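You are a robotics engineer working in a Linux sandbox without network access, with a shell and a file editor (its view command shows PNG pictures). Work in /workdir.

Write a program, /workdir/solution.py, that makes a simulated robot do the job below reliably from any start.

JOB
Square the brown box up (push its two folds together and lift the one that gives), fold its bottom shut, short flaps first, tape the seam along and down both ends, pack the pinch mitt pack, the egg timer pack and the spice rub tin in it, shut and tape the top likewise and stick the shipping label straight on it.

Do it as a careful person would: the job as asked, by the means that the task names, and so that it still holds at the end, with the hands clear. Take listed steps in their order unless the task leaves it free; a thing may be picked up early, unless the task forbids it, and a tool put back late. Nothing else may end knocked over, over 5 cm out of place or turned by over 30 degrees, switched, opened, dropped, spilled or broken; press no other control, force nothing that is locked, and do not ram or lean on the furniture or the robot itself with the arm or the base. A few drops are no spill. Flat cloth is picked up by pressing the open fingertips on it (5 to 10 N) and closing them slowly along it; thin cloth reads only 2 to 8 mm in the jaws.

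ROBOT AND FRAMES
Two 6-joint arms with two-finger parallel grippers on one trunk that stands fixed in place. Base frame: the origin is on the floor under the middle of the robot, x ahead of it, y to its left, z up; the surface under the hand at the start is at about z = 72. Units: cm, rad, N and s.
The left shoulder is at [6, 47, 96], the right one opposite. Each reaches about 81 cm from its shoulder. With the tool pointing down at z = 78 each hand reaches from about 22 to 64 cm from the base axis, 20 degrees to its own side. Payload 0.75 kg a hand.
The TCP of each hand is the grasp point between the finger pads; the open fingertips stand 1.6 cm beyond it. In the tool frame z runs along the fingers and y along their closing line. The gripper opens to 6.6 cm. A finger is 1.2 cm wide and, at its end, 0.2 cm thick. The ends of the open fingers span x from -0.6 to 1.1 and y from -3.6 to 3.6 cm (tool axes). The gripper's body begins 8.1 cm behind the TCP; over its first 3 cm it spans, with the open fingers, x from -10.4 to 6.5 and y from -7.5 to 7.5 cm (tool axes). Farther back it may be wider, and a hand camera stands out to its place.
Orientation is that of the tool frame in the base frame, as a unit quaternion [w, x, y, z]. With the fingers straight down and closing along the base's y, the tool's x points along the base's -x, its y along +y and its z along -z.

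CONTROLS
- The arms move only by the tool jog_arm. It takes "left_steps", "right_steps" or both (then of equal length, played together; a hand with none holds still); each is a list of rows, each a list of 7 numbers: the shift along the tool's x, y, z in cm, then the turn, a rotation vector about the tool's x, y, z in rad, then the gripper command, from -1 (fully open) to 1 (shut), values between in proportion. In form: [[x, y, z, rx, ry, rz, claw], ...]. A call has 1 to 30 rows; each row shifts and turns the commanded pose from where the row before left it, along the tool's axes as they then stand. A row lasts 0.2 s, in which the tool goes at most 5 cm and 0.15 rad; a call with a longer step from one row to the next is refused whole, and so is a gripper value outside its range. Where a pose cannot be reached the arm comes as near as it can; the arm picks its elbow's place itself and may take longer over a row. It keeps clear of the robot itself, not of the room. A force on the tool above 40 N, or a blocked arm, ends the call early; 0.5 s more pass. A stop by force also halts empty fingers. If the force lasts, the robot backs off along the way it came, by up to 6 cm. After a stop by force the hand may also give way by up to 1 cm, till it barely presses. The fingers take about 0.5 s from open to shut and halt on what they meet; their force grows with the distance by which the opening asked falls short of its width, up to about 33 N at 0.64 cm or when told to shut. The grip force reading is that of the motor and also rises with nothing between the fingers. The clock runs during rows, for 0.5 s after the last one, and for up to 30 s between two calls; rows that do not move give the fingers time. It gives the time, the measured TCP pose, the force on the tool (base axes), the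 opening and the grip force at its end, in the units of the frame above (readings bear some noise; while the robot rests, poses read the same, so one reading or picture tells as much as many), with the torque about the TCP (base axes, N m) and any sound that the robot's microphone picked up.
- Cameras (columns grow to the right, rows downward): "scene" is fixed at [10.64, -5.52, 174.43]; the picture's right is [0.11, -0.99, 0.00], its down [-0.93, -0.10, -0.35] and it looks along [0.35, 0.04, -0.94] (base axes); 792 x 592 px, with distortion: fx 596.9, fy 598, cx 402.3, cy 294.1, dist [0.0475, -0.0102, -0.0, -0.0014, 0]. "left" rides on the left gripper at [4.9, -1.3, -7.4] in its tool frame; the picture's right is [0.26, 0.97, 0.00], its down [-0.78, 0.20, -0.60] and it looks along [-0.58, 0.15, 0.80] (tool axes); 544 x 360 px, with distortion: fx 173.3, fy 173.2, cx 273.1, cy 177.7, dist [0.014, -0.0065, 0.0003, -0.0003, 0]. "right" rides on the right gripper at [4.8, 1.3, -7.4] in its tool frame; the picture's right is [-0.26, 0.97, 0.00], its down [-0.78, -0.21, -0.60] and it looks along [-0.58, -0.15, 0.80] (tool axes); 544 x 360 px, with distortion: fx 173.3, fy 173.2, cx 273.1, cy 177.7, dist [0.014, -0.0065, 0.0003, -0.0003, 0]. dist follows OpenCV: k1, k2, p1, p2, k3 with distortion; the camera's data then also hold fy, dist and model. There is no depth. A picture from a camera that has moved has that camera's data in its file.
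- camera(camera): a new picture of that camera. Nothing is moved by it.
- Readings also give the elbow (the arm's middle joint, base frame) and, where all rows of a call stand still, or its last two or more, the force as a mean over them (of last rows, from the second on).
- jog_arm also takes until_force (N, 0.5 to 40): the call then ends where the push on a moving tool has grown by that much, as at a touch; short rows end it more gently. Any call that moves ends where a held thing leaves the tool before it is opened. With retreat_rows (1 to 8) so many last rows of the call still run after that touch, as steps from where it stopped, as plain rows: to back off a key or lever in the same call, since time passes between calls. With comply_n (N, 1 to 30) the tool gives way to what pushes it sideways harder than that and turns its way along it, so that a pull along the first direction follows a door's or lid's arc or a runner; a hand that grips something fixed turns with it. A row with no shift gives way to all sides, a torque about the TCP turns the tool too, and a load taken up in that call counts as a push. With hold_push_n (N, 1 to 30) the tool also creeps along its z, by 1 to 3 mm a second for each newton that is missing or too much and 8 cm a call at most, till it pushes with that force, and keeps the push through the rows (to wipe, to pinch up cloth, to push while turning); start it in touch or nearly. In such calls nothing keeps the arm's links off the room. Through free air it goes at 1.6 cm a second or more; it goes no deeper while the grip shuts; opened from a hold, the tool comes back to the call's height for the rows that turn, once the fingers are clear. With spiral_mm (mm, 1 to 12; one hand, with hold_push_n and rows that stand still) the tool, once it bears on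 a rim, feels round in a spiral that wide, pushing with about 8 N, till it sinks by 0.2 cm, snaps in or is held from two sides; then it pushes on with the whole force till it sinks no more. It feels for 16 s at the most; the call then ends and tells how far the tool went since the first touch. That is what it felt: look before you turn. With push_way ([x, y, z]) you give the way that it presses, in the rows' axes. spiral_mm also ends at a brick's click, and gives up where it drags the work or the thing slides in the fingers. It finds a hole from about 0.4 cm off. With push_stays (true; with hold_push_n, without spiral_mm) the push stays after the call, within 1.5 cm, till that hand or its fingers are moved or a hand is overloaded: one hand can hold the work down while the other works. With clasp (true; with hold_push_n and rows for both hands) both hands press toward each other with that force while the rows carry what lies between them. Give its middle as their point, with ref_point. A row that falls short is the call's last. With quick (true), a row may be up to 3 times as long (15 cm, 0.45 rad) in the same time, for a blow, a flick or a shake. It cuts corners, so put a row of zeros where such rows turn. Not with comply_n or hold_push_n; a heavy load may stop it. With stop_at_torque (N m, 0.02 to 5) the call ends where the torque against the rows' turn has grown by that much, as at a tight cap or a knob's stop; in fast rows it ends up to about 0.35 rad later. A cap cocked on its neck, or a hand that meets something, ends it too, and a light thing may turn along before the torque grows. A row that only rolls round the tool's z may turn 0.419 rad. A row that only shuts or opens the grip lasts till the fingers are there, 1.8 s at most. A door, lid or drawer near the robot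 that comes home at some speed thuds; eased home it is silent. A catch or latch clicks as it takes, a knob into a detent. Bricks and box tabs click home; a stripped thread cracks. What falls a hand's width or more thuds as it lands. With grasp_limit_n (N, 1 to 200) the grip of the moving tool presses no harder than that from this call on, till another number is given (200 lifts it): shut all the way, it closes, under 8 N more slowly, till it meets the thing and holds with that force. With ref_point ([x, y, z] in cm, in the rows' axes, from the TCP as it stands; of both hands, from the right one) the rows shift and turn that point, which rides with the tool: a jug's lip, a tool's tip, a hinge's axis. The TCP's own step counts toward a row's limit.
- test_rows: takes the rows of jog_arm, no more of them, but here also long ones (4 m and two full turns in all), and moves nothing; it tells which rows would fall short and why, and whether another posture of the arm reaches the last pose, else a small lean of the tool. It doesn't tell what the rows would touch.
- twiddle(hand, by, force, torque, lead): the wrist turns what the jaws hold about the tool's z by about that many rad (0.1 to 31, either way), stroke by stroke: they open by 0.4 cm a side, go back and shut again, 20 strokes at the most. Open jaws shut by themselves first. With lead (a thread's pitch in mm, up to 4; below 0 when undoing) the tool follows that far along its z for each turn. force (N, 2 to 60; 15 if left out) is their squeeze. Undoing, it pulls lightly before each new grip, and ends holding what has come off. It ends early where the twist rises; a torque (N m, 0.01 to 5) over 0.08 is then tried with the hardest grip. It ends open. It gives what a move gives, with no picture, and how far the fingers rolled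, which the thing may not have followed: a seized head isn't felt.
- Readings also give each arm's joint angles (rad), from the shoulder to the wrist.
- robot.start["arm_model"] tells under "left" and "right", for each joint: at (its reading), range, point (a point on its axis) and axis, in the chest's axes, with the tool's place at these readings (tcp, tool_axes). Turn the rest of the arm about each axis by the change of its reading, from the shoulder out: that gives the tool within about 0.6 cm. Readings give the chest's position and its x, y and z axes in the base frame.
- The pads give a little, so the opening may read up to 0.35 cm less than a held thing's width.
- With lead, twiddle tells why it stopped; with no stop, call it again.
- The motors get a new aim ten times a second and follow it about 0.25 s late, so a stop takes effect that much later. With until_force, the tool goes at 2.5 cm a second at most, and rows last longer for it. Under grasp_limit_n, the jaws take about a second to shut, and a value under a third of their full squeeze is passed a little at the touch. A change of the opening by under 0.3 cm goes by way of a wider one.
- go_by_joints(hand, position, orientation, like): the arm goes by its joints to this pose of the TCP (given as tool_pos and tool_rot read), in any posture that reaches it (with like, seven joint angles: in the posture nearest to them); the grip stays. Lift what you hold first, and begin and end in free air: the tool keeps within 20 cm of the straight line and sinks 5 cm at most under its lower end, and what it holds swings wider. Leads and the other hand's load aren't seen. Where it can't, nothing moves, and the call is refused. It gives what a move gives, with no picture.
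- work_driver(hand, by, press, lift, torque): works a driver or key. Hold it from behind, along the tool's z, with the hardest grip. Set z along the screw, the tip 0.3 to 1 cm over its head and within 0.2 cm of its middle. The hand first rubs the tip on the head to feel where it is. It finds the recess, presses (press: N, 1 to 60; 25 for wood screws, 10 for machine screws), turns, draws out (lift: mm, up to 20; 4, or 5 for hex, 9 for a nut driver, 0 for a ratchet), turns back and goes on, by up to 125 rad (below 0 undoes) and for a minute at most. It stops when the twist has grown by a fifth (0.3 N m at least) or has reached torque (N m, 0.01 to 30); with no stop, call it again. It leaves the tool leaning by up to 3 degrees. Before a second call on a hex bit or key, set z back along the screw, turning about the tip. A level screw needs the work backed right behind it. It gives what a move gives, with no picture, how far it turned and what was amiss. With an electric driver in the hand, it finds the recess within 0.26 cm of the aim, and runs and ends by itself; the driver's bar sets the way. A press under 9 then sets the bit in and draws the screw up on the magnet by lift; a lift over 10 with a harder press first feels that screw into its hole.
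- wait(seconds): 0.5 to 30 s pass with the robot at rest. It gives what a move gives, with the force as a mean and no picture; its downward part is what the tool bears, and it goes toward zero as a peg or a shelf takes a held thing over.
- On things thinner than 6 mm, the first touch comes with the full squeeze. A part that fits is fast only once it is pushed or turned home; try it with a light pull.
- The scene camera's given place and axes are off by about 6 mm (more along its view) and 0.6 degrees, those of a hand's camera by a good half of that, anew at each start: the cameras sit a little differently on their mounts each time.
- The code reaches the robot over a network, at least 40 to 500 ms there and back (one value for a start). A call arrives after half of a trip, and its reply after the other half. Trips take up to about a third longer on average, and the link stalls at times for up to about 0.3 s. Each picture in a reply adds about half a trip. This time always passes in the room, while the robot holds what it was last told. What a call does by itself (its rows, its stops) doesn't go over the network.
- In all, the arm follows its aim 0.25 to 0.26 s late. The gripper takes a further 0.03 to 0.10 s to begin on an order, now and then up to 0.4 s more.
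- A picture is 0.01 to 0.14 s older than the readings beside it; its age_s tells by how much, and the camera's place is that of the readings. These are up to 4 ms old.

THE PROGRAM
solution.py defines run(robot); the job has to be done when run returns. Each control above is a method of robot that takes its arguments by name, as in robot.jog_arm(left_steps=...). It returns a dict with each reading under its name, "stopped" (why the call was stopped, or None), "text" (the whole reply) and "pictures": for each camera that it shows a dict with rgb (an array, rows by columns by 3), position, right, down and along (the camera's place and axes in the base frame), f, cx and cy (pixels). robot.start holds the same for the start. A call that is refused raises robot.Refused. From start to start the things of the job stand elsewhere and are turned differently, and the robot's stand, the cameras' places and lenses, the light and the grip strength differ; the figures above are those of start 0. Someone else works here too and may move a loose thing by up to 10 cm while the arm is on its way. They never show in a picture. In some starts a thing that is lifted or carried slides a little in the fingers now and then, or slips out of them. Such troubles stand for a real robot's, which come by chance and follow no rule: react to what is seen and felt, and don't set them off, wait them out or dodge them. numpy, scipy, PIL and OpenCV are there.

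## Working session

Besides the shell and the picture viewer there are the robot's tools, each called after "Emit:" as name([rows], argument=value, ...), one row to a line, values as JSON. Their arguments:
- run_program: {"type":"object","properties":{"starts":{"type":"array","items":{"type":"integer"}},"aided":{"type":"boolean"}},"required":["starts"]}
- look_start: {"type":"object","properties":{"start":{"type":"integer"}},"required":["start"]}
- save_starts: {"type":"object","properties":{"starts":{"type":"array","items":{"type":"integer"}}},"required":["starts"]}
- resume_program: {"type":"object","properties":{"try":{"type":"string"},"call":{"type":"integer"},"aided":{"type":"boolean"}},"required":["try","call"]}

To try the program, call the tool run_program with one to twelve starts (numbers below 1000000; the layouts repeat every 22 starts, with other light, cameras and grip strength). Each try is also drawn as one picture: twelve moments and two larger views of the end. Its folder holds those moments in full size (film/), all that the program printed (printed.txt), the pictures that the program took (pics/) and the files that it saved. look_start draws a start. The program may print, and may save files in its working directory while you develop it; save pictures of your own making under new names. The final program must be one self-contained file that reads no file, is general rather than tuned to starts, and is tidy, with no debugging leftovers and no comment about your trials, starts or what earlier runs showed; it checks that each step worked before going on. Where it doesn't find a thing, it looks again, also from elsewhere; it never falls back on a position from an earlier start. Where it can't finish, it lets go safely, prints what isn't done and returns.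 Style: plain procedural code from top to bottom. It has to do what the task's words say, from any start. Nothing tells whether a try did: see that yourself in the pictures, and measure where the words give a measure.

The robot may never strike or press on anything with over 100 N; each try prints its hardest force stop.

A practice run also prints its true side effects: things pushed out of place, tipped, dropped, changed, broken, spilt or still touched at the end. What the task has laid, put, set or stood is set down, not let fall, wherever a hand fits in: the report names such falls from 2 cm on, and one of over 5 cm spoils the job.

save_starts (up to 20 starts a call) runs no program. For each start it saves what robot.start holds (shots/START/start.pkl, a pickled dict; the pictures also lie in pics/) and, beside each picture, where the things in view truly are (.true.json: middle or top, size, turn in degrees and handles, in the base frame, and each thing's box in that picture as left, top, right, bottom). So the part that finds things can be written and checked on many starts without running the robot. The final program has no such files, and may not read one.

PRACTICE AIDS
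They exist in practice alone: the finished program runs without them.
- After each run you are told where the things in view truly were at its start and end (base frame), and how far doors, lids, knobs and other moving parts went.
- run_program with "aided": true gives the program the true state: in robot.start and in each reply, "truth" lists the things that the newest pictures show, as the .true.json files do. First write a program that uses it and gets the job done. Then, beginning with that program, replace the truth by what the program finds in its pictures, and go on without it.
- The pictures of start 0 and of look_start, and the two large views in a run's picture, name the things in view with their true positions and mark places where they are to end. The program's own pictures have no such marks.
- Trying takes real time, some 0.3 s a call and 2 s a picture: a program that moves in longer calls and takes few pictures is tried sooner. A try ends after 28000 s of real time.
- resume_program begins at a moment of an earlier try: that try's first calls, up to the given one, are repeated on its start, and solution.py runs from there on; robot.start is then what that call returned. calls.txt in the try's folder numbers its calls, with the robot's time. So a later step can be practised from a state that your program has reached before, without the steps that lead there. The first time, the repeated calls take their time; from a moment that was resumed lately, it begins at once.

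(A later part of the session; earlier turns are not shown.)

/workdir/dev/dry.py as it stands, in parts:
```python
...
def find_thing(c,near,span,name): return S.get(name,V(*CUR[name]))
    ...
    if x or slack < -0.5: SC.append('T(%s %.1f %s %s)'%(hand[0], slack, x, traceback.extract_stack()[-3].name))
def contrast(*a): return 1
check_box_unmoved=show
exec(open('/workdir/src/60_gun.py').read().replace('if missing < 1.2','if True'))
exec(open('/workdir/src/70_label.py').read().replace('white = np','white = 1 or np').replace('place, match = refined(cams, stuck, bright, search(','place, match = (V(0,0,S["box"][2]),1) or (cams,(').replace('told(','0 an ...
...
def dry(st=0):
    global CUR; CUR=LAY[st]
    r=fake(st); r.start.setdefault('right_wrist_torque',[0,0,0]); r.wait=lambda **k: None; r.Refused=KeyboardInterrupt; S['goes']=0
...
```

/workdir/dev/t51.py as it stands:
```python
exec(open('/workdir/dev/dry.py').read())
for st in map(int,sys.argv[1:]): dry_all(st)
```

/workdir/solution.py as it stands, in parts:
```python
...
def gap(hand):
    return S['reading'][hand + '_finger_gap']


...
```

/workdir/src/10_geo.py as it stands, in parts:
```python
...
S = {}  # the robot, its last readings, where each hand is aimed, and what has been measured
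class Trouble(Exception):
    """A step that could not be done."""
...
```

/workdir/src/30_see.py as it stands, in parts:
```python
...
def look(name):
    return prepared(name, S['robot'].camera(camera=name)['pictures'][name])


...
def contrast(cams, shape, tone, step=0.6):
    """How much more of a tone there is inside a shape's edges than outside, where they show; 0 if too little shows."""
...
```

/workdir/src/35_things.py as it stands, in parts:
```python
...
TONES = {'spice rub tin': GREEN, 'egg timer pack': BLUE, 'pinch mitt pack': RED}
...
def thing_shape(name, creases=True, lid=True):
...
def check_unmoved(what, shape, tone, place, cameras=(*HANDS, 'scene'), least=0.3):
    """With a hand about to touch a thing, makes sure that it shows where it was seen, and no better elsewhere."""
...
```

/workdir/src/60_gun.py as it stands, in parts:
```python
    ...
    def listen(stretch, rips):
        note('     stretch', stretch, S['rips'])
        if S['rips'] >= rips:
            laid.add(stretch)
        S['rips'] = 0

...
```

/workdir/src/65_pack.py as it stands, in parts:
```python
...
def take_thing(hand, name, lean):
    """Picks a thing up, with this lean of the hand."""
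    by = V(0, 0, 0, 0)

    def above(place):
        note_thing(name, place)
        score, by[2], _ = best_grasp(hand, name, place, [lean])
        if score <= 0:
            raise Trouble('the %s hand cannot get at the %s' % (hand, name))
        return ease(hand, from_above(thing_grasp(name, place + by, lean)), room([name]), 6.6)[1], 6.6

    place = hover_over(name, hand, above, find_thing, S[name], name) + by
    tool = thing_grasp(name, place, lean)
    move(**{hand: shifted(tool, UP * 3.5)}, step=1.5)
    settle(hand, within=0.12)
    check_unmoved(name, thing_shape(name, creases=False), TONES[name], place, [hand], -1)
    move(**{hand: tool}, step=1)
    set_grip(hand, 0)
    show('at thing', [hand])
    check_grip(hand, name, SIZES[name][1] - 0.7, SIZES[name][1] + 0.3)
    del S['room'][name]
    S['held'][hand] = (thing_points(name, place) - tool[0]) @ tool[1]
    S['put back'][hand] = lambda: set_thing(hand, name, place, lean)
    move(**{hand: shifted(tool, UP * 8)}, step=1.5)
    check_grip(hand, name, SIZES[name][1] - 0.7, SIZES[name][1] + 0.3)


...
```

```bash
cd /workdir && cat src/60_gun.py src/35_things.py
```

```text
# ---------------------------------------------------------------- the tape gun
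# A grip is the tool's pose in the gun's axes.

GUN_TO_TOOL = frame(-UP, V(0, 1, 0))
SHALLOW, DEEP = at_tip(V(-5.5, -1.7, -2.45), GUN_TO_TOOL), (V(-5.8, -1.7, -3.9), GUN_TO_TOOL)
GUN = np.vstack([circle(ROLLER, 1.2)[::2] + UP * w for w in (-2.9, 2.6)] + [circle(ROLL, 5.5) + UP * w for w in (-2.5, 2.5)]
                + [[(u, v, w) for v in (-2.8, -0.6) for u, w in ((-4, -2.9), (-15.3, -1.5), (-15.3, 1.5))]])


def gun_tool(roller, G, grip):
    """The tool pose that puts the held gun's roller at a point, with the gun's axes G."""
    return roller + G @ (grip[0] - ROLLER), G @ grip[1]


def carry_gun(grip):
    S['gun grip'] = grip
    S['held']['right'] = (GUN - grip[0]) @ grip[1]
    S['weight']['right'] = (V(3, -0.5, 0) - grip[0]) @ grip[1], UP * 4.0


def upright(heading, lean):
    """The gun's axes when it stands on its roller and leans toward a level heading (rad), the way it is drawn."""
    way = rz(heading)[:, 0]
    u, w = -UP * cosd(lean) - way * sind(lean), np.cross(UP, way)
    return np.column_stack([u, np.cross(w, u), w])


def roll_over(place, grip):
    """Tool poses that come down to the lying gun, roll it up with its head resting on the table, and lift it upright.

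    Also returns the joint angles to begin from.
    """
    G0, foot = standing(place)
    p = foot + G0 @ ((grip[0] + V(0, 0.2, 0)) * V(1, 1, 0))
    solid = np.vstack([GUN - grip[0], (hand_points('right', 1.5) + V(0, 0, 0.45)) @ grip[1].T])

    def way(swing):
        tools = []
        for angle in range(0, 91, 10):
            heading = place[2] + np.radians(swing) * angle / 90
            G = rz(heading) @ turn((1, 0, 0), angle) @ turn((0, 0, 1), -np.interp(angle, (45, 90), (0, 20)))
            tools.append((p - UP * (solid @ G.T)[:, 2].min() - G0[:, 1] * 3 * angle / 90, G @ grip[1]))
        lifted = tools[-1][0] + UP * 17 + G0[:, 0] * 6, upright(heading + np.pi, 20) @ grip[1]
        return from_above(tools[0], 7) + tools[1:] + [lifted, shifted(lifted, V(-2, 8, 8))]

    swing, q = choose('right', way, (0, -12, -24, -36, -48), ['gun', 'table'], 1.5)
    return way(swing), q


def take_gun():
    """Grips the gun's handle where it lies and rolls it upright."""
    def above(place):
        note_gun(place)
        return roll_over(place, SHALLOW)[1], 5.0

    seen = look_for('tape gun', 'right', find_gun, S['gun'], 12, distance=24)
    place = hover_over('tape gun', 'right', above, find_gun, seen)
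    if not S['goes'] and np.hypot(*(place - S['gun place'])[:2]) > 4:
        S['gun place'] = place
    way = roll_over(place, SHALLOW)[0][1:]
    move(right=shifted(way[0], UP * 3), step=1.5)
    settle('right')
    check_unmoved('tape gun', gun_shape, RED, place, ['right'], -1)
    move(right=way[0], step=1)
    settle('right')
    set_grip('right', 0)
    show('gun', ['right'])
    check_grip('right', 'tape gun', 1.2, 2.8)
    del S['room']['gun']
    move(right=way[1:-2], step=1, twist=0.08)
    carry_gun(SHALLOW)
    S['put back']['right'] = lay_gun
    move(right=way[-2:], step=1.5, twist=0.1)
    check_grip('right', 'tape gun', 1.2, 2.8)


def deepen_grip():
    """The left hand holds the gun while the right takes it deeper in its fingers, where it cannot twist."""
    G, roller = upright(np.pi, 10), V(36, -10, 99)
    travel('right', gun_tool(roller, G, S['gun grip']))
    settle('right')
    grasp = roller + G @ (V(-12.1, -1.7, 0) - ROLLER), frame(G[:, 2], -G[:, 1])
    shallow, deep = gun_tool(roller, G, SHALLOW), gun_tool(roller, G, DEEP)
    travel('left', shifted(grasp, -G[:, 2] * 8), 5.0)
    settle('left')
    state('before handover', 'left')
    check_grip('right', 'tape gun', 1.2, 2.8)
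    move(left=grasp, step=1.2)
    set_grip('left', 0)
    show('both')
    check_grip('left', 'tape gun', 1.2, 2.8)
    del S['weight']['right']
    set_grip('right', 3.6)
    move(right=[shifted(shallow, -G[:, 0] * 0.7), shifted(deep, -G[:, 0] * 0.3), deep], step=0.5, rest=2, until_force=40)
    show('in')
    went_in = np.linalg.norm(pose('right')[0] - deep[0]) < 0.9
    if not went_in:
        move(right=shallow, step=0.5, until_force=40)
    set_grip('right', 0)
    carry_gun(DEEP if went_in else SHALLOW)
    set_grip('left', 5)
    move(left=shifted(grasp, -G[:, 2] * 12), step=2)
    show('deep')
    check_grip('right', 'tape gun', 0.7, 2.4 * went_in)


def lay_gun():
    """Lays the gun down on its side where it belongs."""
    way = roll_over(S['gun place'], S['gun grip'])[0][:0:-1]
    travel('right', ease('right', way)[1])
    move(right=[way[1], shifted(way[2], UP * 0.5)], step=1.5, twist=0.1)
    move(right=[shifted(tool, UP * 0.3) for tool in way[3:-1]] + way[-1:], step=1, twist=0.08)
    show('laid', ['right'])
    forget_load('right')
    set_grip('right', 2.6)
    set_grip('right', 5)
    move(right=shifted(way[-1], UP * 9), step=1.5)
    note_gun(S['gun place'])
    note_gun(look_for('tape gun', 'right', find_gun, S['gun'], 12, distance=24))


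# ---------------------------------------------------------------- taping
# A stop of the roller is how much nearer than the box's middle it is, how far above the top, and the gun's lean.

def roller_pose(place, top, near, height, lean):
    middle, along, _ = box_axes(place)
    return middle - along * near + UP * (top + height), upright(place[2] + np.pi, lean)


def taping_ease(place, top):
    """How easily the right arm draws the gun over a box at this place, and from which joint angles."""
    stops = ((-4, 9, 15), (-15.5, 4, 17), (-15.7, -4.8, 17), (-12.3, 1.6, 17), (11.5, 1.2, 30), (13.6, -5.5, 50), (17, -5, 30), (18, 5, 20))
    poses, blocks = [roller_pose(place, top, *stop) for stop in stops], room(['box', 'gun', 'table'])
    score, q = ease('right', [gun_tool(*one, DEEP) for one in poses], blocks, 1.5)
    return min(score, 0.4 + clearance(np.vstack([roller + (GUN - ROLLER) @ G.T for roller, G in poses]), blocks) / 3), q


def taping_place(rim):
    def ease_at(place):
        return min(fold_ease(place, rim, False), taping_ease(place, rim)[0] + 0.3)

    return best_place(V(39.5, -14, np.radians(3)), (38.5, 39.5, 40.5), np.arange(-20, -10, 1.5), (0, 3, 6), ease_at)


def pinning_ways(place, top):
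    """Two ways for the open left hand: down astride the near part of the seam, and from there over to the left flap."""
    middle, along, across = box_axes(place)

    def ways(style):
        first, second, dip = style

        def tool(near, left, height, angle, lean=50):
            back = -along * cosd(angle) + across * sind(angle)
            return at_tip(middle - along * near + across * left + UP * (top + height), frame(leaning(-back, lean), np.cross(back, UP)))

        return ([tool(6, 0, height, first) for height in (8, 2.5, 0)],
                [tool(6, 0, 4, first), tool(6, 9, 4, first, dip), tool(3, 11, 4, 60, dip), tool(0, 5.8, 3, second), tool(0, 5.8, 0, second)])

    styles = [(first, second, dip) for dip in (30, 50) for second in (90, 100, 80) for first in (25, 18, 33)]
    style, q = choose('left', lambda style: sum(ways(style), []), styles, ['box'], 6.6)
    return (q, *ways(style))


def press_down(hand, tool, newtons):
    """Presses the fingertips down with a force, on a surface that is about where this pose has them."""
    for _ in range(2):
        move(**{hand: pressing(hand, tool, tool[0] + tool[1][:, 2] * 1.6, -UP * newtons)}, step=0.5, rest=2)
        lower = tool[0][2] - pose(hand)[0][2]
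        note('     press', hand, round(-lower, 2), force(hand).round())
        if lower < 0.25:
            return
        tool = shifted(tool, -UP * min(lower, 1))


def line_gun_up(top):
    """Holds the gun over the seam, and measures with the left camera how it sits in the hand."""
    travel('right', taping_ease(S['box'], top)[1])
    settle('right')
    p, R = pose('right')

    def placed(slip):
        G = R @ DEEP[1].T @ rot(slip[3:])
        return G, p - G @ (DEEP[0] - slip[[0, 2, 1]])

    def shape(slip):
        stand = placed(slip)
        return joined(outline([(TAPE_ROLL, *stand), (TAPE_END, *stand)]), outline([(HANDLE, *stand)], [(TAPE_ROLL, *stand)]))

    G, middle = placed(np.zeros(6))
    cams = [watch('left', middle + G @ V(6, -2, 0), 19, np.degrees(S['box'][2]) + heading, (15, 30, 0)) for heading in (175, 150)]
    slip, match = refined(cams, shape, lambda cam: np.maximum(ORANGE(cam), RED(cam)), np.zeros(6), (1, 1, 0.3, 0.02, 0.08, 0.02), 1.5)
    G, middle = placed(slip)
    note('   gun slip', slip[:3], np.degrees(slip[3:]), round(match, 2), 'ERR', 'red tape gun' in H['truth'] and (middle - H['truth']['red tape gun']['centre']) @ G)
    if match < 0.35:
        raise Trouble('the tape gun does not sit in the hand as it should')
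    carry_gun(((p - middle) @ G, G.T @ R))


def draw_tape(place, top):
    """Draws the tape up the far end, along the seam and down the near end, and cuts it there.

    Returns the stretches where it was heard coming off the roll.
    """
    middle, along, across = box_axes(place)
    off, laid = np.zeros(2), set()  # how much nearer and higher than expected the roller meets the box

    def roller_at(near, height, lean, toward=0.0, upward=0.0):
        point, G = roller_pose(place, top, near + off[0], height + off[1], lean)
        return pressing('right', gun_tool(point, G, S['gun grip']), point, -along * toward + UP * upward)

    def roller():
        p, R = pose('right')
        return p + R @ S['gun grip'][1].T @ (ROLLER - S['gun grip'][0])

    def twist():
        return V(*S['reading']['right_wrist_torque']) @ across

    def draw(*stops, step=0.5, rest=1):
        """Returns how far above the top the roller has got."""
        move(right=[roller_at(*stop) for stop in stops], step=step, twist=0.06, rest=rest)
        note(str(V(*stops[-1])), '[%d] roller a %.2f z %.2f y %.2f' % (H['n'], (middle - roller()) @ along, roller()[2] - TABLE - top, (roller() - middle) @ across), 'F', force('right').round(), 'T %.2f' % twist(), gap('right'), off)
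        return roller()[2] - TABLE - top - off[1]

    def press_on_wall(*stop):
        """The twist on the wrist tells how hard the roller presses."""
        free, lever, inward = twist(), (pose('right')[0] - roller())[2] / 100, np.sign(stop[3])
        for _ in range(4):
            draw(stop, rest=3)
            missing = (stop[3] + (twist() - free) / lever) * inward
            note('     missing %.1f' % missing)
            if missing < 1.2:
                return
            if ((middle - roller()) @ along - stop[0]) * inward > 2.2:
                break
            off[0] += inward * missing / 2.6
        raise Trouble('the box slides away from the tape gun')

    def listen(stretch, rips):
        note('     stretch', stretch, S['rips'])
        if S['rips'] >= rips:
            laid.add(stretch)
        S['rips'] = 0

    draw((-13, 8, 17), (-15.5, 4, 17), (-15.7, 1, 17), step=2)
    q, astride, aside = pinning_ways(place, top)
    travel('left', q, 6.6)
    check_box_unmoved()
    settle('left')
    move(left=astride[1], step=0.7)
    press_down('left', astride[2], 20)
    draw((-15.7, -4.8, 17), step=1)
    settle('right')
    S['rips'] = 0
    press_on_wall(-13.6, -4.8, 17, 6.2)
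    lag = -0.8 - draw((-13.6, -0.8, 17, 6.2, 2))
    draw((-13.4, 0.2 + lag, 17, 5, 2), (-12.9, 1.0 + lag, 17, 4, 2), (-12.3, 1.6 + lag, 17, 1.5, 2), (-11.5, 1.6 + lag, 17, 0.5))
    listen('far end', 2)
    off[0] = 0
    off[1] = np.clip(draw((-11.5, 1.2, 17, 0.5, -10), rest=2) - 1.2, -1.2, 1.2)
    draw((-11.5, 1.2, 17, 0.5, -10), (-2, 1.2, 17, 0.5, -10))
    move(left=aside[:-1], grips={'left': 3.0}, step=2)
    settle('left')
    press_down('left', aside[-1], 21)
    off[1] += np.clip(draw((7, 1.2, 23, 0.5, -10)) - 1.2, -0.6, 0.6)
    draw((10.5, 1.2, 25, 0.5, -10), (11.3, 1.2, 30, 0.5, -7))
    listen('seam', 6)
    draw((12.8, 0.9, 40, 0, -3), (14, -0.3, 50), rest=0)
    while draw((14.4, -0.8, 50), rest=2) > -0.2:
        off[0] += 0.7
        if off[0] > 3:
            raise Trouble('the tape gun does not get round the near edge')
    press_on_wall(13.6, -0.8, 50, -6.2)
    draw((13.6, -5.5, 50, -6.2, -1))
    listen('near end', 2)
    draw((13.6, -5.5, 34, -3))
    draw((17, -5, 30), (18, 5, 20), step=1)
    move(left=shifted(aim('left'), across * 8 + UP * 10), step=2)
    return laid


def tape_seam():
    top, shut = RIMS[S['stance']] + 0.12, (box_numbers(S['box'], 90, 90), S['stance'])
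    if S['goes']:
        find_box((S['box'], S['stance']), shut)
    else:
        S['taped'] = set()
    if len(S['taped']) < 3:
        bring_box(taping_place(RIMS[S['stance']]), 2.5, 6)
        take_gun()
        deepen_grip()
        line_gun_up(top)
        S['taped'] |= draw_tape(S['box'][:3], top)
        th('taped')
        lay_gun()
    springs_open = find_box(shut, (box_numbers(S['box'], 90, 50), S['stance']))
    if springs_open:
        S['taped'] = set()
    if len(S['taped']) < 3:
        raise Trouble('the tape has not stuck all the way')


# ---------------------------------------------------------------- finding things
# A place is x, y and a heading; that of a thing to pack also has the height of its foot.

SIZES = {'spice rub tin': V(5.6, 5.6, 4.0), 'egg timer pack': V(7.5, 5.0, 3.6), 'pinch mitt pack': V(10.5, 5.2, 4.0)}
TONES = {'spice rub tin': GREEN, 'egg timer pack': BLUE, 'pinch mitt pack': RED}
SOLIDS = {name: prism(circle((0, 0), 2.7), 0, 2.7) if 'tin' in name else cuboid(size, 0.4) for name, size in SIZES.items()}
TIN_TOP, TIN_LID = edge_points(ring_edges(circle((0, 0), 2.55)), 0.3), prism(circle((0, 0), 2.65), 2.75, 4)
TRAY, LABEL_HEIGHT = V(17, 29, 0.8), 7.55
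TRAY_SOLID, FEEDER_SOLID = cuboid(TRAY, 1), prism(rectangle(-2.3, 8.4, -5.9, 5.9), 0, 7.4)
LABEL_EDGES = edge_points(ring_edges(rectangle(-5.7, 5.7, -3.8, 3.8)), 0.4)
# The leaflet's board leans back; its drawings are (across, up, half width, half height).
LEAFLET_LEAN = 62
DRAWINGS = edge_points([edge for x, y, a, b in ((-15, 22.3, 2.8, 2), (-5, 23, 3, 3), (5, 23, 2.7, 3), (15, 23.3, 3.2, 2.8),
                                                (-15, 14, 3.6, 3), (-5, 14.3, 4.4, 2.7), (5, 13.3, 3.8, 2.4),
                                                (-10, 5.2, 4.7, 2.9), (10, 4.8, 5, 3.5))
                        for edge in ring_edges(rectangle(x - a, x + a, y - b, y + b))], 4)
# The gun's axes: u from the handle to the head, v to the left and w up, as it lies on the table.
ROLLER, ROLL, GUN_HEIGHT = V(14.15, -5.05, 0), V(3.6, 0.8, 0), 2.9
HANDLE, HUB = prism(rectangle(-15.3, -2.3, -2.8, -0.6), -1.3, 1.35, 0.4), prism(circle(ROLL, 3.8), 2.5, 2.55)
TAPE_ROLL = prism(circle(ROLL, 5.5), -2.3, 2.5)
TAPE_END = prism(np.vstack([circle(ROLLER, 1.25)[[14, 16, 18, 21, 0, 3]], [(7.3, 4.8, 0)]]), -2.3, 2.5, 0.4)


def standing(place, height=0.0):
    """The axes and the foot of something at a place, so high above the table."""
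    return rz(place[2]), V(place[0], place[1], TABLE + height)


def thing_shape(name, creases=True, lid=True):
    def shape(place):
        R, at = standing(place, place[3] - TABLE)
        tin = 'tin' in name
        return joined(outline([(SOLIDS[name], R, at)], [(TIN_LID, R, at)] * tin),
                      *[rim(SOLIDS[name], R, at)] * creases, *[drawn(TIN_TOP, R, at + UP * 4)] * (tin and lid))
    return shape


def tray_shape(place):
    return outline([(TRAY_SOLID, *standing(place))])


def label_shape(place):
    return drawn(LABEL_EDGES, *standing(place, LABEL_HEIGHT))


def feeder_shape(place):
    """The dark feeder round the label at this place."""
    R, at = standing(place)
    backed = LABEL_EDGES[:, LABEL_EDGES[0, :, 0] > -2] * V(1, 1, -1)[:, None, None]
    return joined(outline([(FEEDER_SOLID, R, at)]), drawn(backed, R, at + UP * LABEL_HEIGHT))


def leaflet_axes(place):
    return rz(place[2]) @ turn((1, 0, 0), LEAFLET_LEAN)


def leaflet_shape(place):
    return drawn(DRAWINGS, leaflet_axes(place), standing(place)[1])


def gun_shape(place):
    stand = standing(place, GUN_HEIGHT)
    return outline([(HANDLE, *stand), (HUB, *stand)], [(TAPE_ROLL, *stand)])


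def turns(most, step):
    """Turns in radians of up to so many degrees either way."""
    return np.radians(np.arange(-most, most + 0.1, step))


def refined(cams, shape, tone, start, spread=(1, 1, 0.1), around=0.0):
    """Fits a shape from a start and from places around it. Returns the best numbers and how well they match, 0 to 1."""
    starts = [start] + [start + np.eye(len(start))[i] * by for i in (0, 1) for by in (-around, around) if around]
    fits = [fit_edges(cams, shape, one, spread, lambda cam: 0.3 + 0.7 * tone(cam), (6, 4, 3, 2, 2)) for one in starts]
    numbers, _, hits, share, _ = max(fits, key=lambda fit: fit[2])
    return numbers, share * min(1, hits / 40)


def find_thing(cams, near, span, name):
    """Finds a thing to pack by the colour of all of it, or of its sides alone in case glare whitens its top."""
    best, tone, is_round = (0.45, None), TONES[name], 'tin' in name
    for shape in (thing_shape(name, creases=False), thing_shape(name, lid=False)):
        place = search(cams, shape, tone, near, span, turns(0 if is_round else 80, 20), 1.4)
        place = search(cams, shape, tone, place, 2, turns(0 if is_round else 15, 5), 0.5)
        place, match = refined(cams, thing_shape(name), tone, place, (1, 1, 0.1, 0.1), 0.8)
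        told(name, place, match, contrast(cams, shape(place), tone))
        if match > best[0] and match * contrast(cams, shape(place), tone) > 0.13:
            best = match, place
        if best[0] > 0.85:
            break
    return best[1]


def find_tray(cams, near, span):
    place, match = refined(cams, tray_shape, dim, search(cams, tray_shape, dim, near, span, turns(87, 6), enough=0.12))
    told('tray', place, match, contrast(cams, tray_shape(place), dim, 1))
    return place if match > 0.45 and contrast(cams, tray_shape(place), dim, 1) > 0.08 else None


def find_label(cams, near, span):
    place = search(cams, feeder_shape, dim, near, span, turns(54, 9), 1.2)
    place, match = refined(cams, label_shape, bright, search(cams, label_shape, bright, place, 1.5, turns(9, 3), 0.4), around=0.6)
    told('label', place, match, contrast(cams, label_shape(place), bright))
    return place if match > 0.55 and contrast(cams, label_shape(place), bright) > 0.15 else None


def find_gun(cams, near, span):
    place, match = refined(cams, gun_shape, RED, search(cams, gun_shape, RED, near, span, turns(60, 6)))
    told('gun', place, match, contrast(cams, gun_shape(place), RED))
    return place if match > 0.45 and contrast(cams, gun_shape(place), RED) > 0.45 else None


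def find_leaflet(cams, near, span):
    place = search(cams, leaflet_shape, dim, near, span, turns(28, 4), 1.5)
    place = search(cams, leaflet_shape, dim, place, 2, turns(4, 1), 0.8)
    told('leaflet', place, 0, contrast(cams, leaflet_shape(place), dim))
    return place if contrast(cams, leaflet_shape(place), dim) > 0.09 else None


def look_for(what, hand, find, near, span, *more, distance=22):
    """Finds a thing with a hand's camera; if it is not where expected, with the scene camera's help or from elsewhere."""
    for shift, swing, rise in ((0, 0, 65), (0, 50, 50), (0, -50, 65), (12, 0, 50), (-12, 0, 65)):
        target = V(near[0], near[1] + shift, TABLE + 3)
        cam = watch(hand, target, distance + abs(shift) / 2, bearing(hand, target) + swing, (rise, 115 - rise, 80, 35))
        place = find([cam], near, np.add(span, abs(shift)), *more)
        if place is not None:
            return place
        hint = find([look('scene')], near, np.add(span, 15), *more)
        near, distance = near if hint is None else hint, distance + 2
    raise Trouble('the %s is not to be seen' % what)


def hover_over(what, hand, approach, find, place, *more):
    """Brings a hand close to a thing, and follows the thing if its camera then shows it elsewhere. Returns its place.

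    approach(place) gives the joint angles and the opening to go to.
    """
    for _ in range(4):
        travel(hand, *approach(place))
        settle(hand)
        seen = find([look(hand)], place, 12, *more)
        if seen is not None and np.hypot(*(seen - place)[:2]) < 1.5 and abs(seen[2] - place[2]) < 0.15:
            return seen
        place = look_for(what, hand, find, place if seen is None else seen, 12, *more)
    raise Trouble('the %s is not where the hand expects it' % what)


def check_unmoved(what, shape, tone, place, cameras=(*HANDS, 'scene'), least=0.3):
    """With a hand about to touch a thing, makes sure that it shows where it was seen, and no better elsewhere."""
    cams = [look(name) for name in cameras]
    now = search(cams, shape, tone, place, 11, turns(24, 6), 1.2)
    before, after = (contrast(cams, shape(one), tone, 1) for one in (place, now))
    note('     unmoved', what, round(before, 2), round(after, 2), (now - place)[:3])
    if before < least or np.linalg.norm((now - place)[:3] * V(1, 1, 12)) > 1.6 and after > before + 0.2:
        raise Trouble('the %s has been moved' % what)


def note_thing(name, place):
    S[name] = place
    S['room'][name] = [block((place[0], place[1], place[3] + SIZES[name][2] / 2), SIZES[name], rz(place[2]))]


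def note_gun(place):
    S['gun'] = place
    G, middle = standing(place, GUN_HEIGHT)
    S['room']['gun'] = [block(middle + G @ ROLL, (11, 4.6, 5.8), G @ rz(angle)) for angle in np.radians((0, 45, 90, 135))]
    S['room']['gun'] += [block(middle + G @ V(-8.5, -1.7, -0.7), (13.6, 2.4, 4.4), G), block(middle + G @ V(11, -3, 0), (9, 6.6, 5.8), G)]


def note_label(place):
    S['label'] = place
    R, at = standing(place, 3.75)
    S['room']['feeder'] = [block(at + R[:, 0] * 3, (10.8, 11.8, 7.5), R)]
    S['room']['label'] = [block(at + UP * 3.8, (11.4, 7.6, 0.2), R)]
```

```bash
cd /workdir && python3 - <<'E'
import re
p='dev/dry.py'; s=open(p).read()
s=s.replace("def contrast(*a): return 1\n","def contrast(*a): return 1\ndef gap(h): return S['grip'][h]\n")
open(p,'w').write(s)
p='src/65_pack.py'; s=open(p).read()
s=s.replace("""    check_unmoved(name, thing_shape(name, creases=False), TONES[name], place, [hand], -1)
""","""    seen = find_thing([look(hand)], place, 12, name)
    if seen is not None and np.hypot(*(seen - place)[:2]) > 1.5:
        raise Trouble('the %s has been moved' % name)
""")
open(p,'w').write(s)
p='src/60_gun.py'; s=open(p).read()
s=s.replace("listen('far end', 2)","listen('far end', 1)").replace("listen('seam', 6)","listen('seam', 5)").replace("listen('near end', 2)","listen('near end', 1)")
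open(p,'w').write(s)
E
timeout 500 python3 dev/t51.py 0 20; cat dev/harness.py; cat src/30_see.py | sed -n 1,140p
```

```text
0 6s 2:B-0.0>0.8(40,-10,-90) | 3:P1.0(38,-11,-88) | 5:P1.0(39.5,-14,3) | 6:P1.0(39.5,-14,3) | 7:P1.3(40,-14,0) | 8:P1.2(37,-14,0) | 9:P1.2(38,-24,0) | 11:R0.5 | 12:R0.6 | 13:P1.0(38,-15,-88) | 14:P0.9(40.5,-14,3) | 15:P0.9(40.5,-14,3)
20 15s 2:B-0.8>0.6(34,-21,-90) l0.3 B-3.1>0.7(34,-21,-90) l0.5 | 3:P0.7(35,-20,-82) | 5:P1.0(39.5,-17,3) | 6:P1.0(39.5,-17,3) r0.5 | 7:P1.0(40,-17,0) | 8:P0.7(37,-20,6) l0.4 | 9:P1.2(38,-32,0) | 10:R0.5 R0.2 | 11:R0.3 R0.3 | 13:P0.6(35,-20,-82) | 14:P0.8(40.5,-17,3) | 15:P0.8(40.5,-17,3) r0.5


# ======== development harness ========
import pickle, sys, traceback, time
np.set_printoptions(precision=2, suppress=True, linewidth=170)
LOG = open('log.txt', 'w'); H = dict(n=0, pic=0, truth={}, all={}, t0=time.process_time())
def note(*a, **k): print(*a, file=LOG, **k); LOG.flush()
def bare(): return {k: v for k, v in S.items() if k not in ('robot', 'reading', 'pictures', 'put back')}
class Proxy:
    def __init__(s, r): s.r = r; s.start = r.start; s.Refused = r.Refused
    def __getattr__(s, k):
        def f(**a):
            r = getattr(s.r, k)(**a); H['n'] += 1
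            if r.get('truth'): H['truth'] = {t['name']: t for t in r['truth']}
            if k == 'camera':
                H['pic'] = H['n']; H['last'] = r['pictures'][a['camera']]; H['all'].update({n: dict(t, call=H['n']) for n, t in H['truth'].items()})
                pic = dict(H['last'], rgb=cv2.imencode('.png', H['last']['rgb'])[1]) if 0 else {x: y for x, y in H['last'].items() if x != 'rgb'}
                pickle.dump((pic, H['truth'], {x: y for x, y in S['reading'].items() if x not in ('pictures', 'text', 'truth')}, S['error'], bare()), open('%04d_%s.pkl' % (H['n'], a['camera']), 'wb'))
                cv2.imwrite('%04d_%s.png' % (H['n'], a['camera']), H['last']['rgb'][:, :, ::-1])
            else:
                x = [l for l in r['text'].split('\n') if not l.startswith(('clock', 'left_', 'right_', 'chest', 'left joints', 'right joints', 'truth', 'stops so'))]
                if x: note('   call', H['n'], [l[:200] for l in x])
            return r
        return f
def show(tag='', hands=HANDS):
    for h in hands:
        p, R = pose(h); a = aim(h)
        note('%s [%d] %s tip' % (tag, H['n'], h[0]), tip(h), 'lag', p - a[0], np.round(np.degrees(rotvec(R @ a[1].T))), 'F', np.round(force(h)), 'gap', gap(h))
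def tight(hand, slack, G):
    x = {k: V(*v).round(1).tolist() for k, v in G.items() if min(v) < 0.8}
    if x or slack < -0.5: note('   tight', hand, round(slack, 1), x, traceback.extract_stack()[-3].name)
def hinges(T): return ' '.join('%s:%.0f' % (''.join(w[0] for w in n.split()[2:]), t['now']) for n, t in sorted(T.items()) if 'now' in t)
def state(tag, *cams):
    T = {}
    for c in cams or ('scene',):
        S['robot'].camera(camera=c); T.update(H['truth'])
    b = T.get('brown box'); note('# %s [%d] t%.0f' % (tag, H['n'], S['reading']['clock']), hinges(T), '|', b and (b['centre'], b['yaw'], b['tilt']))
    H['T'] = T
    return T
def th(tag): state(tag); show(tag)
TRUE_NAMES = {'tray': 'prize tray', 'gun': 'red tape gun', 'label': 'shipping label', 'leaflet': 'box leaflet', 'flat': 'brown box'}
def true_place(name, T, place):
    if name == 'box':
        g = lambda n: V(*T['brown box' + n]['centre']) if 'brown box' + n in T else None
        l, r, b, f = g(' left wall'), g(' right wall'), g(' back wall'), g('')
        ends, sides = l is not None and r is not None, b is not None and f is not None
        if ends and abs(l[2] - r[2]) < 9: c, d = (l + r) / 2, r - l; a = np.arctan2(d[1], d[0])
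        elif sides: c, d = (b + f) / 2, b - f; a = np.arctan2(d[1], d[0]) + np.pi / 2
        else: return None
        return V(c[0], c[1], place[2] + wrap(2 * (a - place[2])) / 2)
    t = T.get(TRUE_NAMES.get(name, name))
    if t: return V(*t['centre'][:2], place[2] + wrap(4 * (np.radians(t['yaw']) - place[2])) / 4)
def told(name, place, *scores):
    T = {n: t for n, t in H['all'].items() if t['call'] > H['n'] - 7}; true = true_place(name, T, place)
    deg = lambda p: np.r_[p[:2], np.degrees(p[2])]
    note('   saw [%d]' % H['n'], name, deg(place), np.degrees(place[3:]).round() if name == 'box' else '', 'ERR', true is not None and deg(place[:3] - true), V(*scores), hinges(T) if name == 'box' else '')
def checkpoint(name):
    pickle.dump((H['n'], bare(), sorted(S['put back'])), open('cp_%s.pkl' % name, 'wb')); note('CHECKPOINT', name, H['n'])
def logged(number, what, step):
    def f():
        if not S['goes']: checkpoint(str(number))
        note('=== %d %s go %d call %d t%.0f cpu %.0f' % (number, what, S['goes'], H['n'], S['reading']['clock'], time.process_time() - H['t0']))
        if H.get('troubles', 0) + S['goes'] > PATIENCE: raise KeyboardInterrupt('out of patience')
        H['troubles'] = H.get('troubles', 0) + (S['goes'] > 0)
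        step()
    return f
_run, _begin = run, begin
def run(robot):
    global STEPS, begin
    _begin(Proxy(robot)); begin = lambda robot: None
    STEPS = [(what, logged(i, what, step)) for i, (what, step) in enumerate(STEPS)][FIRST:LAST + 1]
    if RESUME:
        H['n'], d, back = pickle.load(open(RESUME, 'rb')); S.update(d)
        if 'right' in back: S['put back']['right'] = lay_gun
    try:
        if 'experiment' in globals(): experiment()
        _run(robot); checkpoint(str(LAST + 1))
    except BaseException:
        note(traceback.format_exc())
    note('END call %d t%.0f cpu %.0f' % (H['n'], S['reading']['clock'], time.process_time() - H['t0']))
# ---------------------------------------------------------------- cameras

FINGER_PARTS = (((0.1, 0, 1.7), (1.5, 0.3, 1.7), (3.0, 0, -4.3), (2.9, 1.6, -4.3), (-1.4, 0, -5.5), (-0.5, 0, -6.6)),
                ((3.6, 0, -5.0), (3.3, 2.2, -4.5), (3.4, 2.4, -6.0), (3.0, 0, -6.7), (-0.5, 0, -6.7), (2.8, 2.0, -6.9)))


def project(cam, points):
    d = np.asarray(points, float) - cam['position']
    z = np.maximum(d @ cam['along'], 0.05)
    x, y = np.clip(d @ cam['right'] / z, -6, 6), np.clip(d @ cam['down'] / z, -6, 6)
    k1, k2, p1, p2 = cam['dist'][:4]
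    r2 = np.minimum(x * x + y * y, 3.8)
    radial = 1 + k1 * r2 + k2 * r2 * r2
    return np.stack([cam['cx'] + cam['f'] * (x * radial + 2 * p1 * x * y + p2 * (r2 + 2 * x * x)),
                     cam['cy'] + cam['fy'] * (y * radial + p1 * (r2 + 2 * y * y) + 2 * p2 * x * y)], -1)


def rays(cam, pixels):
    K = np.array([[cam['f'], 0, cam['cx']], [0, cam['fy'], cam['cy']], [0, 0, 1.0]])
    flat = cv2.undistortPoints(np.asarray(pixels, float).reshape(-1, 1, 2), K, V(*cam['dist'])).reshape(-1, 2)
    return flat[:, :1] * cam['right'] + flat[:, 1:] * cam['down'] + cam['along']


def on_plane(cam, pixels, point, normal=UP):
    d = rays(cam, pixels)
    return cam['position'] + d * ((point - cam['position']) @ normal / (d @ normal))[:, None]


def sample(image, pixels):
    pixels = np.asarray(pixels, np.float32)
    if pixels.ndim == 2:
        return sample(image, pixels[None])[0]
    return cv2.remap(image, pixels[..., 0], pixels[..., 1], cv2.INTER_LINEAR)


def nudged(cam, by):
    """The camera shifted by by[:3] and turned by by[3:] about its pivot (for a hand, the TCP)."""
    R = rot(by[3:6])
    return dict(cam, position=cam['pivot'] + by[:3] + R @ (cam['position'] - cam['pivot']),
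                right=R @ cam['right'], down=R @ cam['down'], along=R @ cam['along'])


def hand_error(hand, q, error):
    """The shift and turn from a hand camera's given pose to its real one."""
    (p0, R0), (p, R) = forward(hand, q), true_pose(hand, q, error)
    return np.r_[p + R @ error[12:15] - p0, rotvec(R @ rot(error[15:18]) @ R0.T)]


def arm_balls(hand):
    """Middles and radii of balls that cover an arm."""
    elbow, wrist, p, R = arm_points(hand, joints(hand))
    links = ((shoulder(hand), elbow, 4.5), (elbow, wrist, 3.8), (wrist, p - R[:, 2] * 12, 3.8),
             (p + R @ V(0, -6, -9.5), p + R @ V(0, 6, -9.5), 3.2), (p + R @ V(5, 0, -9), p + R @ V(-8, 0, -12.5), 3.6))
    balls = [(a + (b - a) * t, radius) for a, b, radius in links for t in np.linspace(0, 1, 9)]
    return balls + [(p + R @ V(0.3, side * (gap(hand) / 2 + t), 1 - 8 * t), 0.9 + 2 * t)
                    for side in (-1, 1) for t in np.linspace(0, 1, 8)]


def prepared(name, picture):
    """A picture with its colour planes, what the arms leave free of it, and its corrected camera."""
    cam = {key: picture[key] for key in ('rgb', 'position', 'right', 'down', 'along', 'f', 'fy', 'cx', 'cy', 'dist')}
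    cam['soft'] = cv2.GaussianBlur(picture['rgb'].astype(np.float32), (0, 0), 0.7)
    cam['hsv'] = cv2.cvtColor(cam['soft'] / 255, cv2.COLOR_RGB2HSV)
    free = np.ones(cam['rgb'].shape[:2], np.uint8)
    for middle, radius in [ball for hand in HANDS if hand != name for ball in arm_balls(hand)]:
        depth = (middle - cam['position']) @ cam['along']
        if depth > radius:
            cv2.circle(free, project(cam, middle).astype(int).tolist(), int(cam['f'] * radius / depth), 0, -1)
    if name == 'scene':
        cam['pivot'], correction = cam['position'], S['error']['scene']
    else:
        p, R = read_pose(name)
        for side in (-1, 1):
            for part in FINGER_PARTS:
                corners = (V(*part) + V(0, gap(name) / 2, 0)) * V(1, side, 1) @ R.T + p
                cv2.fillConvexPoly(free, cv2.convexHull(project(cam, corners).astype(np.int32)), 0)
        cam.update(pivot=p, joints=joints(name))
        correction = hand_error(name, cam['joints'], S['error'][name])
    cam['free'] = cv2.erode(free, np.ones((7, 7), np.uint8), borderValue=0).astype(np.float32)
    return dict(nudged(cam, correction), name=name, given=cam, pivot=cam['pivot'] + correction[:3])


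def look(name):
    return prepared(name, S['robot'].camera(camera=name)['pictures'][name])


def bearing(hand, point):
    """The heading (degrees) from a point to a hand's shoulder."""
    return np.degrees(np.arctan2(*(shoulder(hand) - point)[1::-1]))


def watch(hand, target, distance=24, heading=None, rises=(65, 50, 80, 35)):
    """Takes a hand to where its camera sees a point well, if it can from this heading (degrees), and takes a picture."""
    if heading is None:
        heading = bearing(hand, target)

    def way(style):
        swing, rise, side = style
        back = rz(np.radians(heading + swing))[:, 0]
        z = leaning(-back, 90 - rise)
        return [(target - z * distance, frame(z, side * np.cross(UP, back)) @ ry(0.27))]

    styles = list(itertools.product((0, 25, -25, 50, -50, 90, -90, 180), rises, (1, -1)))
    travel(hand, best_option(hand, way, styles, (), 6.6)[2], 6.6)
    S['watcher'] = hand
    return look(hand)


def coloured(hues, pale, dark=0.08, glare=0.0):
    """A function that tells for each pixel how well it has a hue in this range and is neither paler nor darker.

    Bright pixels may be paler by so much glare.
    """
    def tone(cam):
        h, s, v = np.moveaxis(cam['hsv'], -1, 0)
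        return ((h - hues[0]) % 360 <= (hues[1] - hues[0]) % 360) * np.clip((s + glare * v - pale) / 0.1, 0, 1) * (v > dark)
    return tone


def bright(cam):
    return np.clip(np.log(cam['hsv'][..., 2] + 0.02) / 1.6 + 1, 0, 1)


def dim(cam):
    return 1 - bright(cam)


RED, BLUE, GREEN = coloured((340, 19), 0.18), coloured((185, 230), 0.18, glare=0.1), coloured((68, 160), 0.17, glare=0.13)
CARD, LIT_CARD, ORANGE = coloured((20, 52), 0.19, 0.16), coloured((20, 52), 0.19, 0.45), coloured((20, 45), 0.5, 0.2)


def edge_points(edges, spacing=0.6):
    """Points along edges (start, end, further directions), with each one's tangent and those directions."""
    rows = []
    for a, b, *directions in edges:
        a, b = V(*a), V(*b)
        n = max(1, round(np.linalg.norm(b - a) / spacing))
        rows += [(a + (b - a) * t, unit(b - a), *directions) for t in (np.arange(n) + 0.5) / n]
    return np.array(rows).transpose(1, 0, 2)
```

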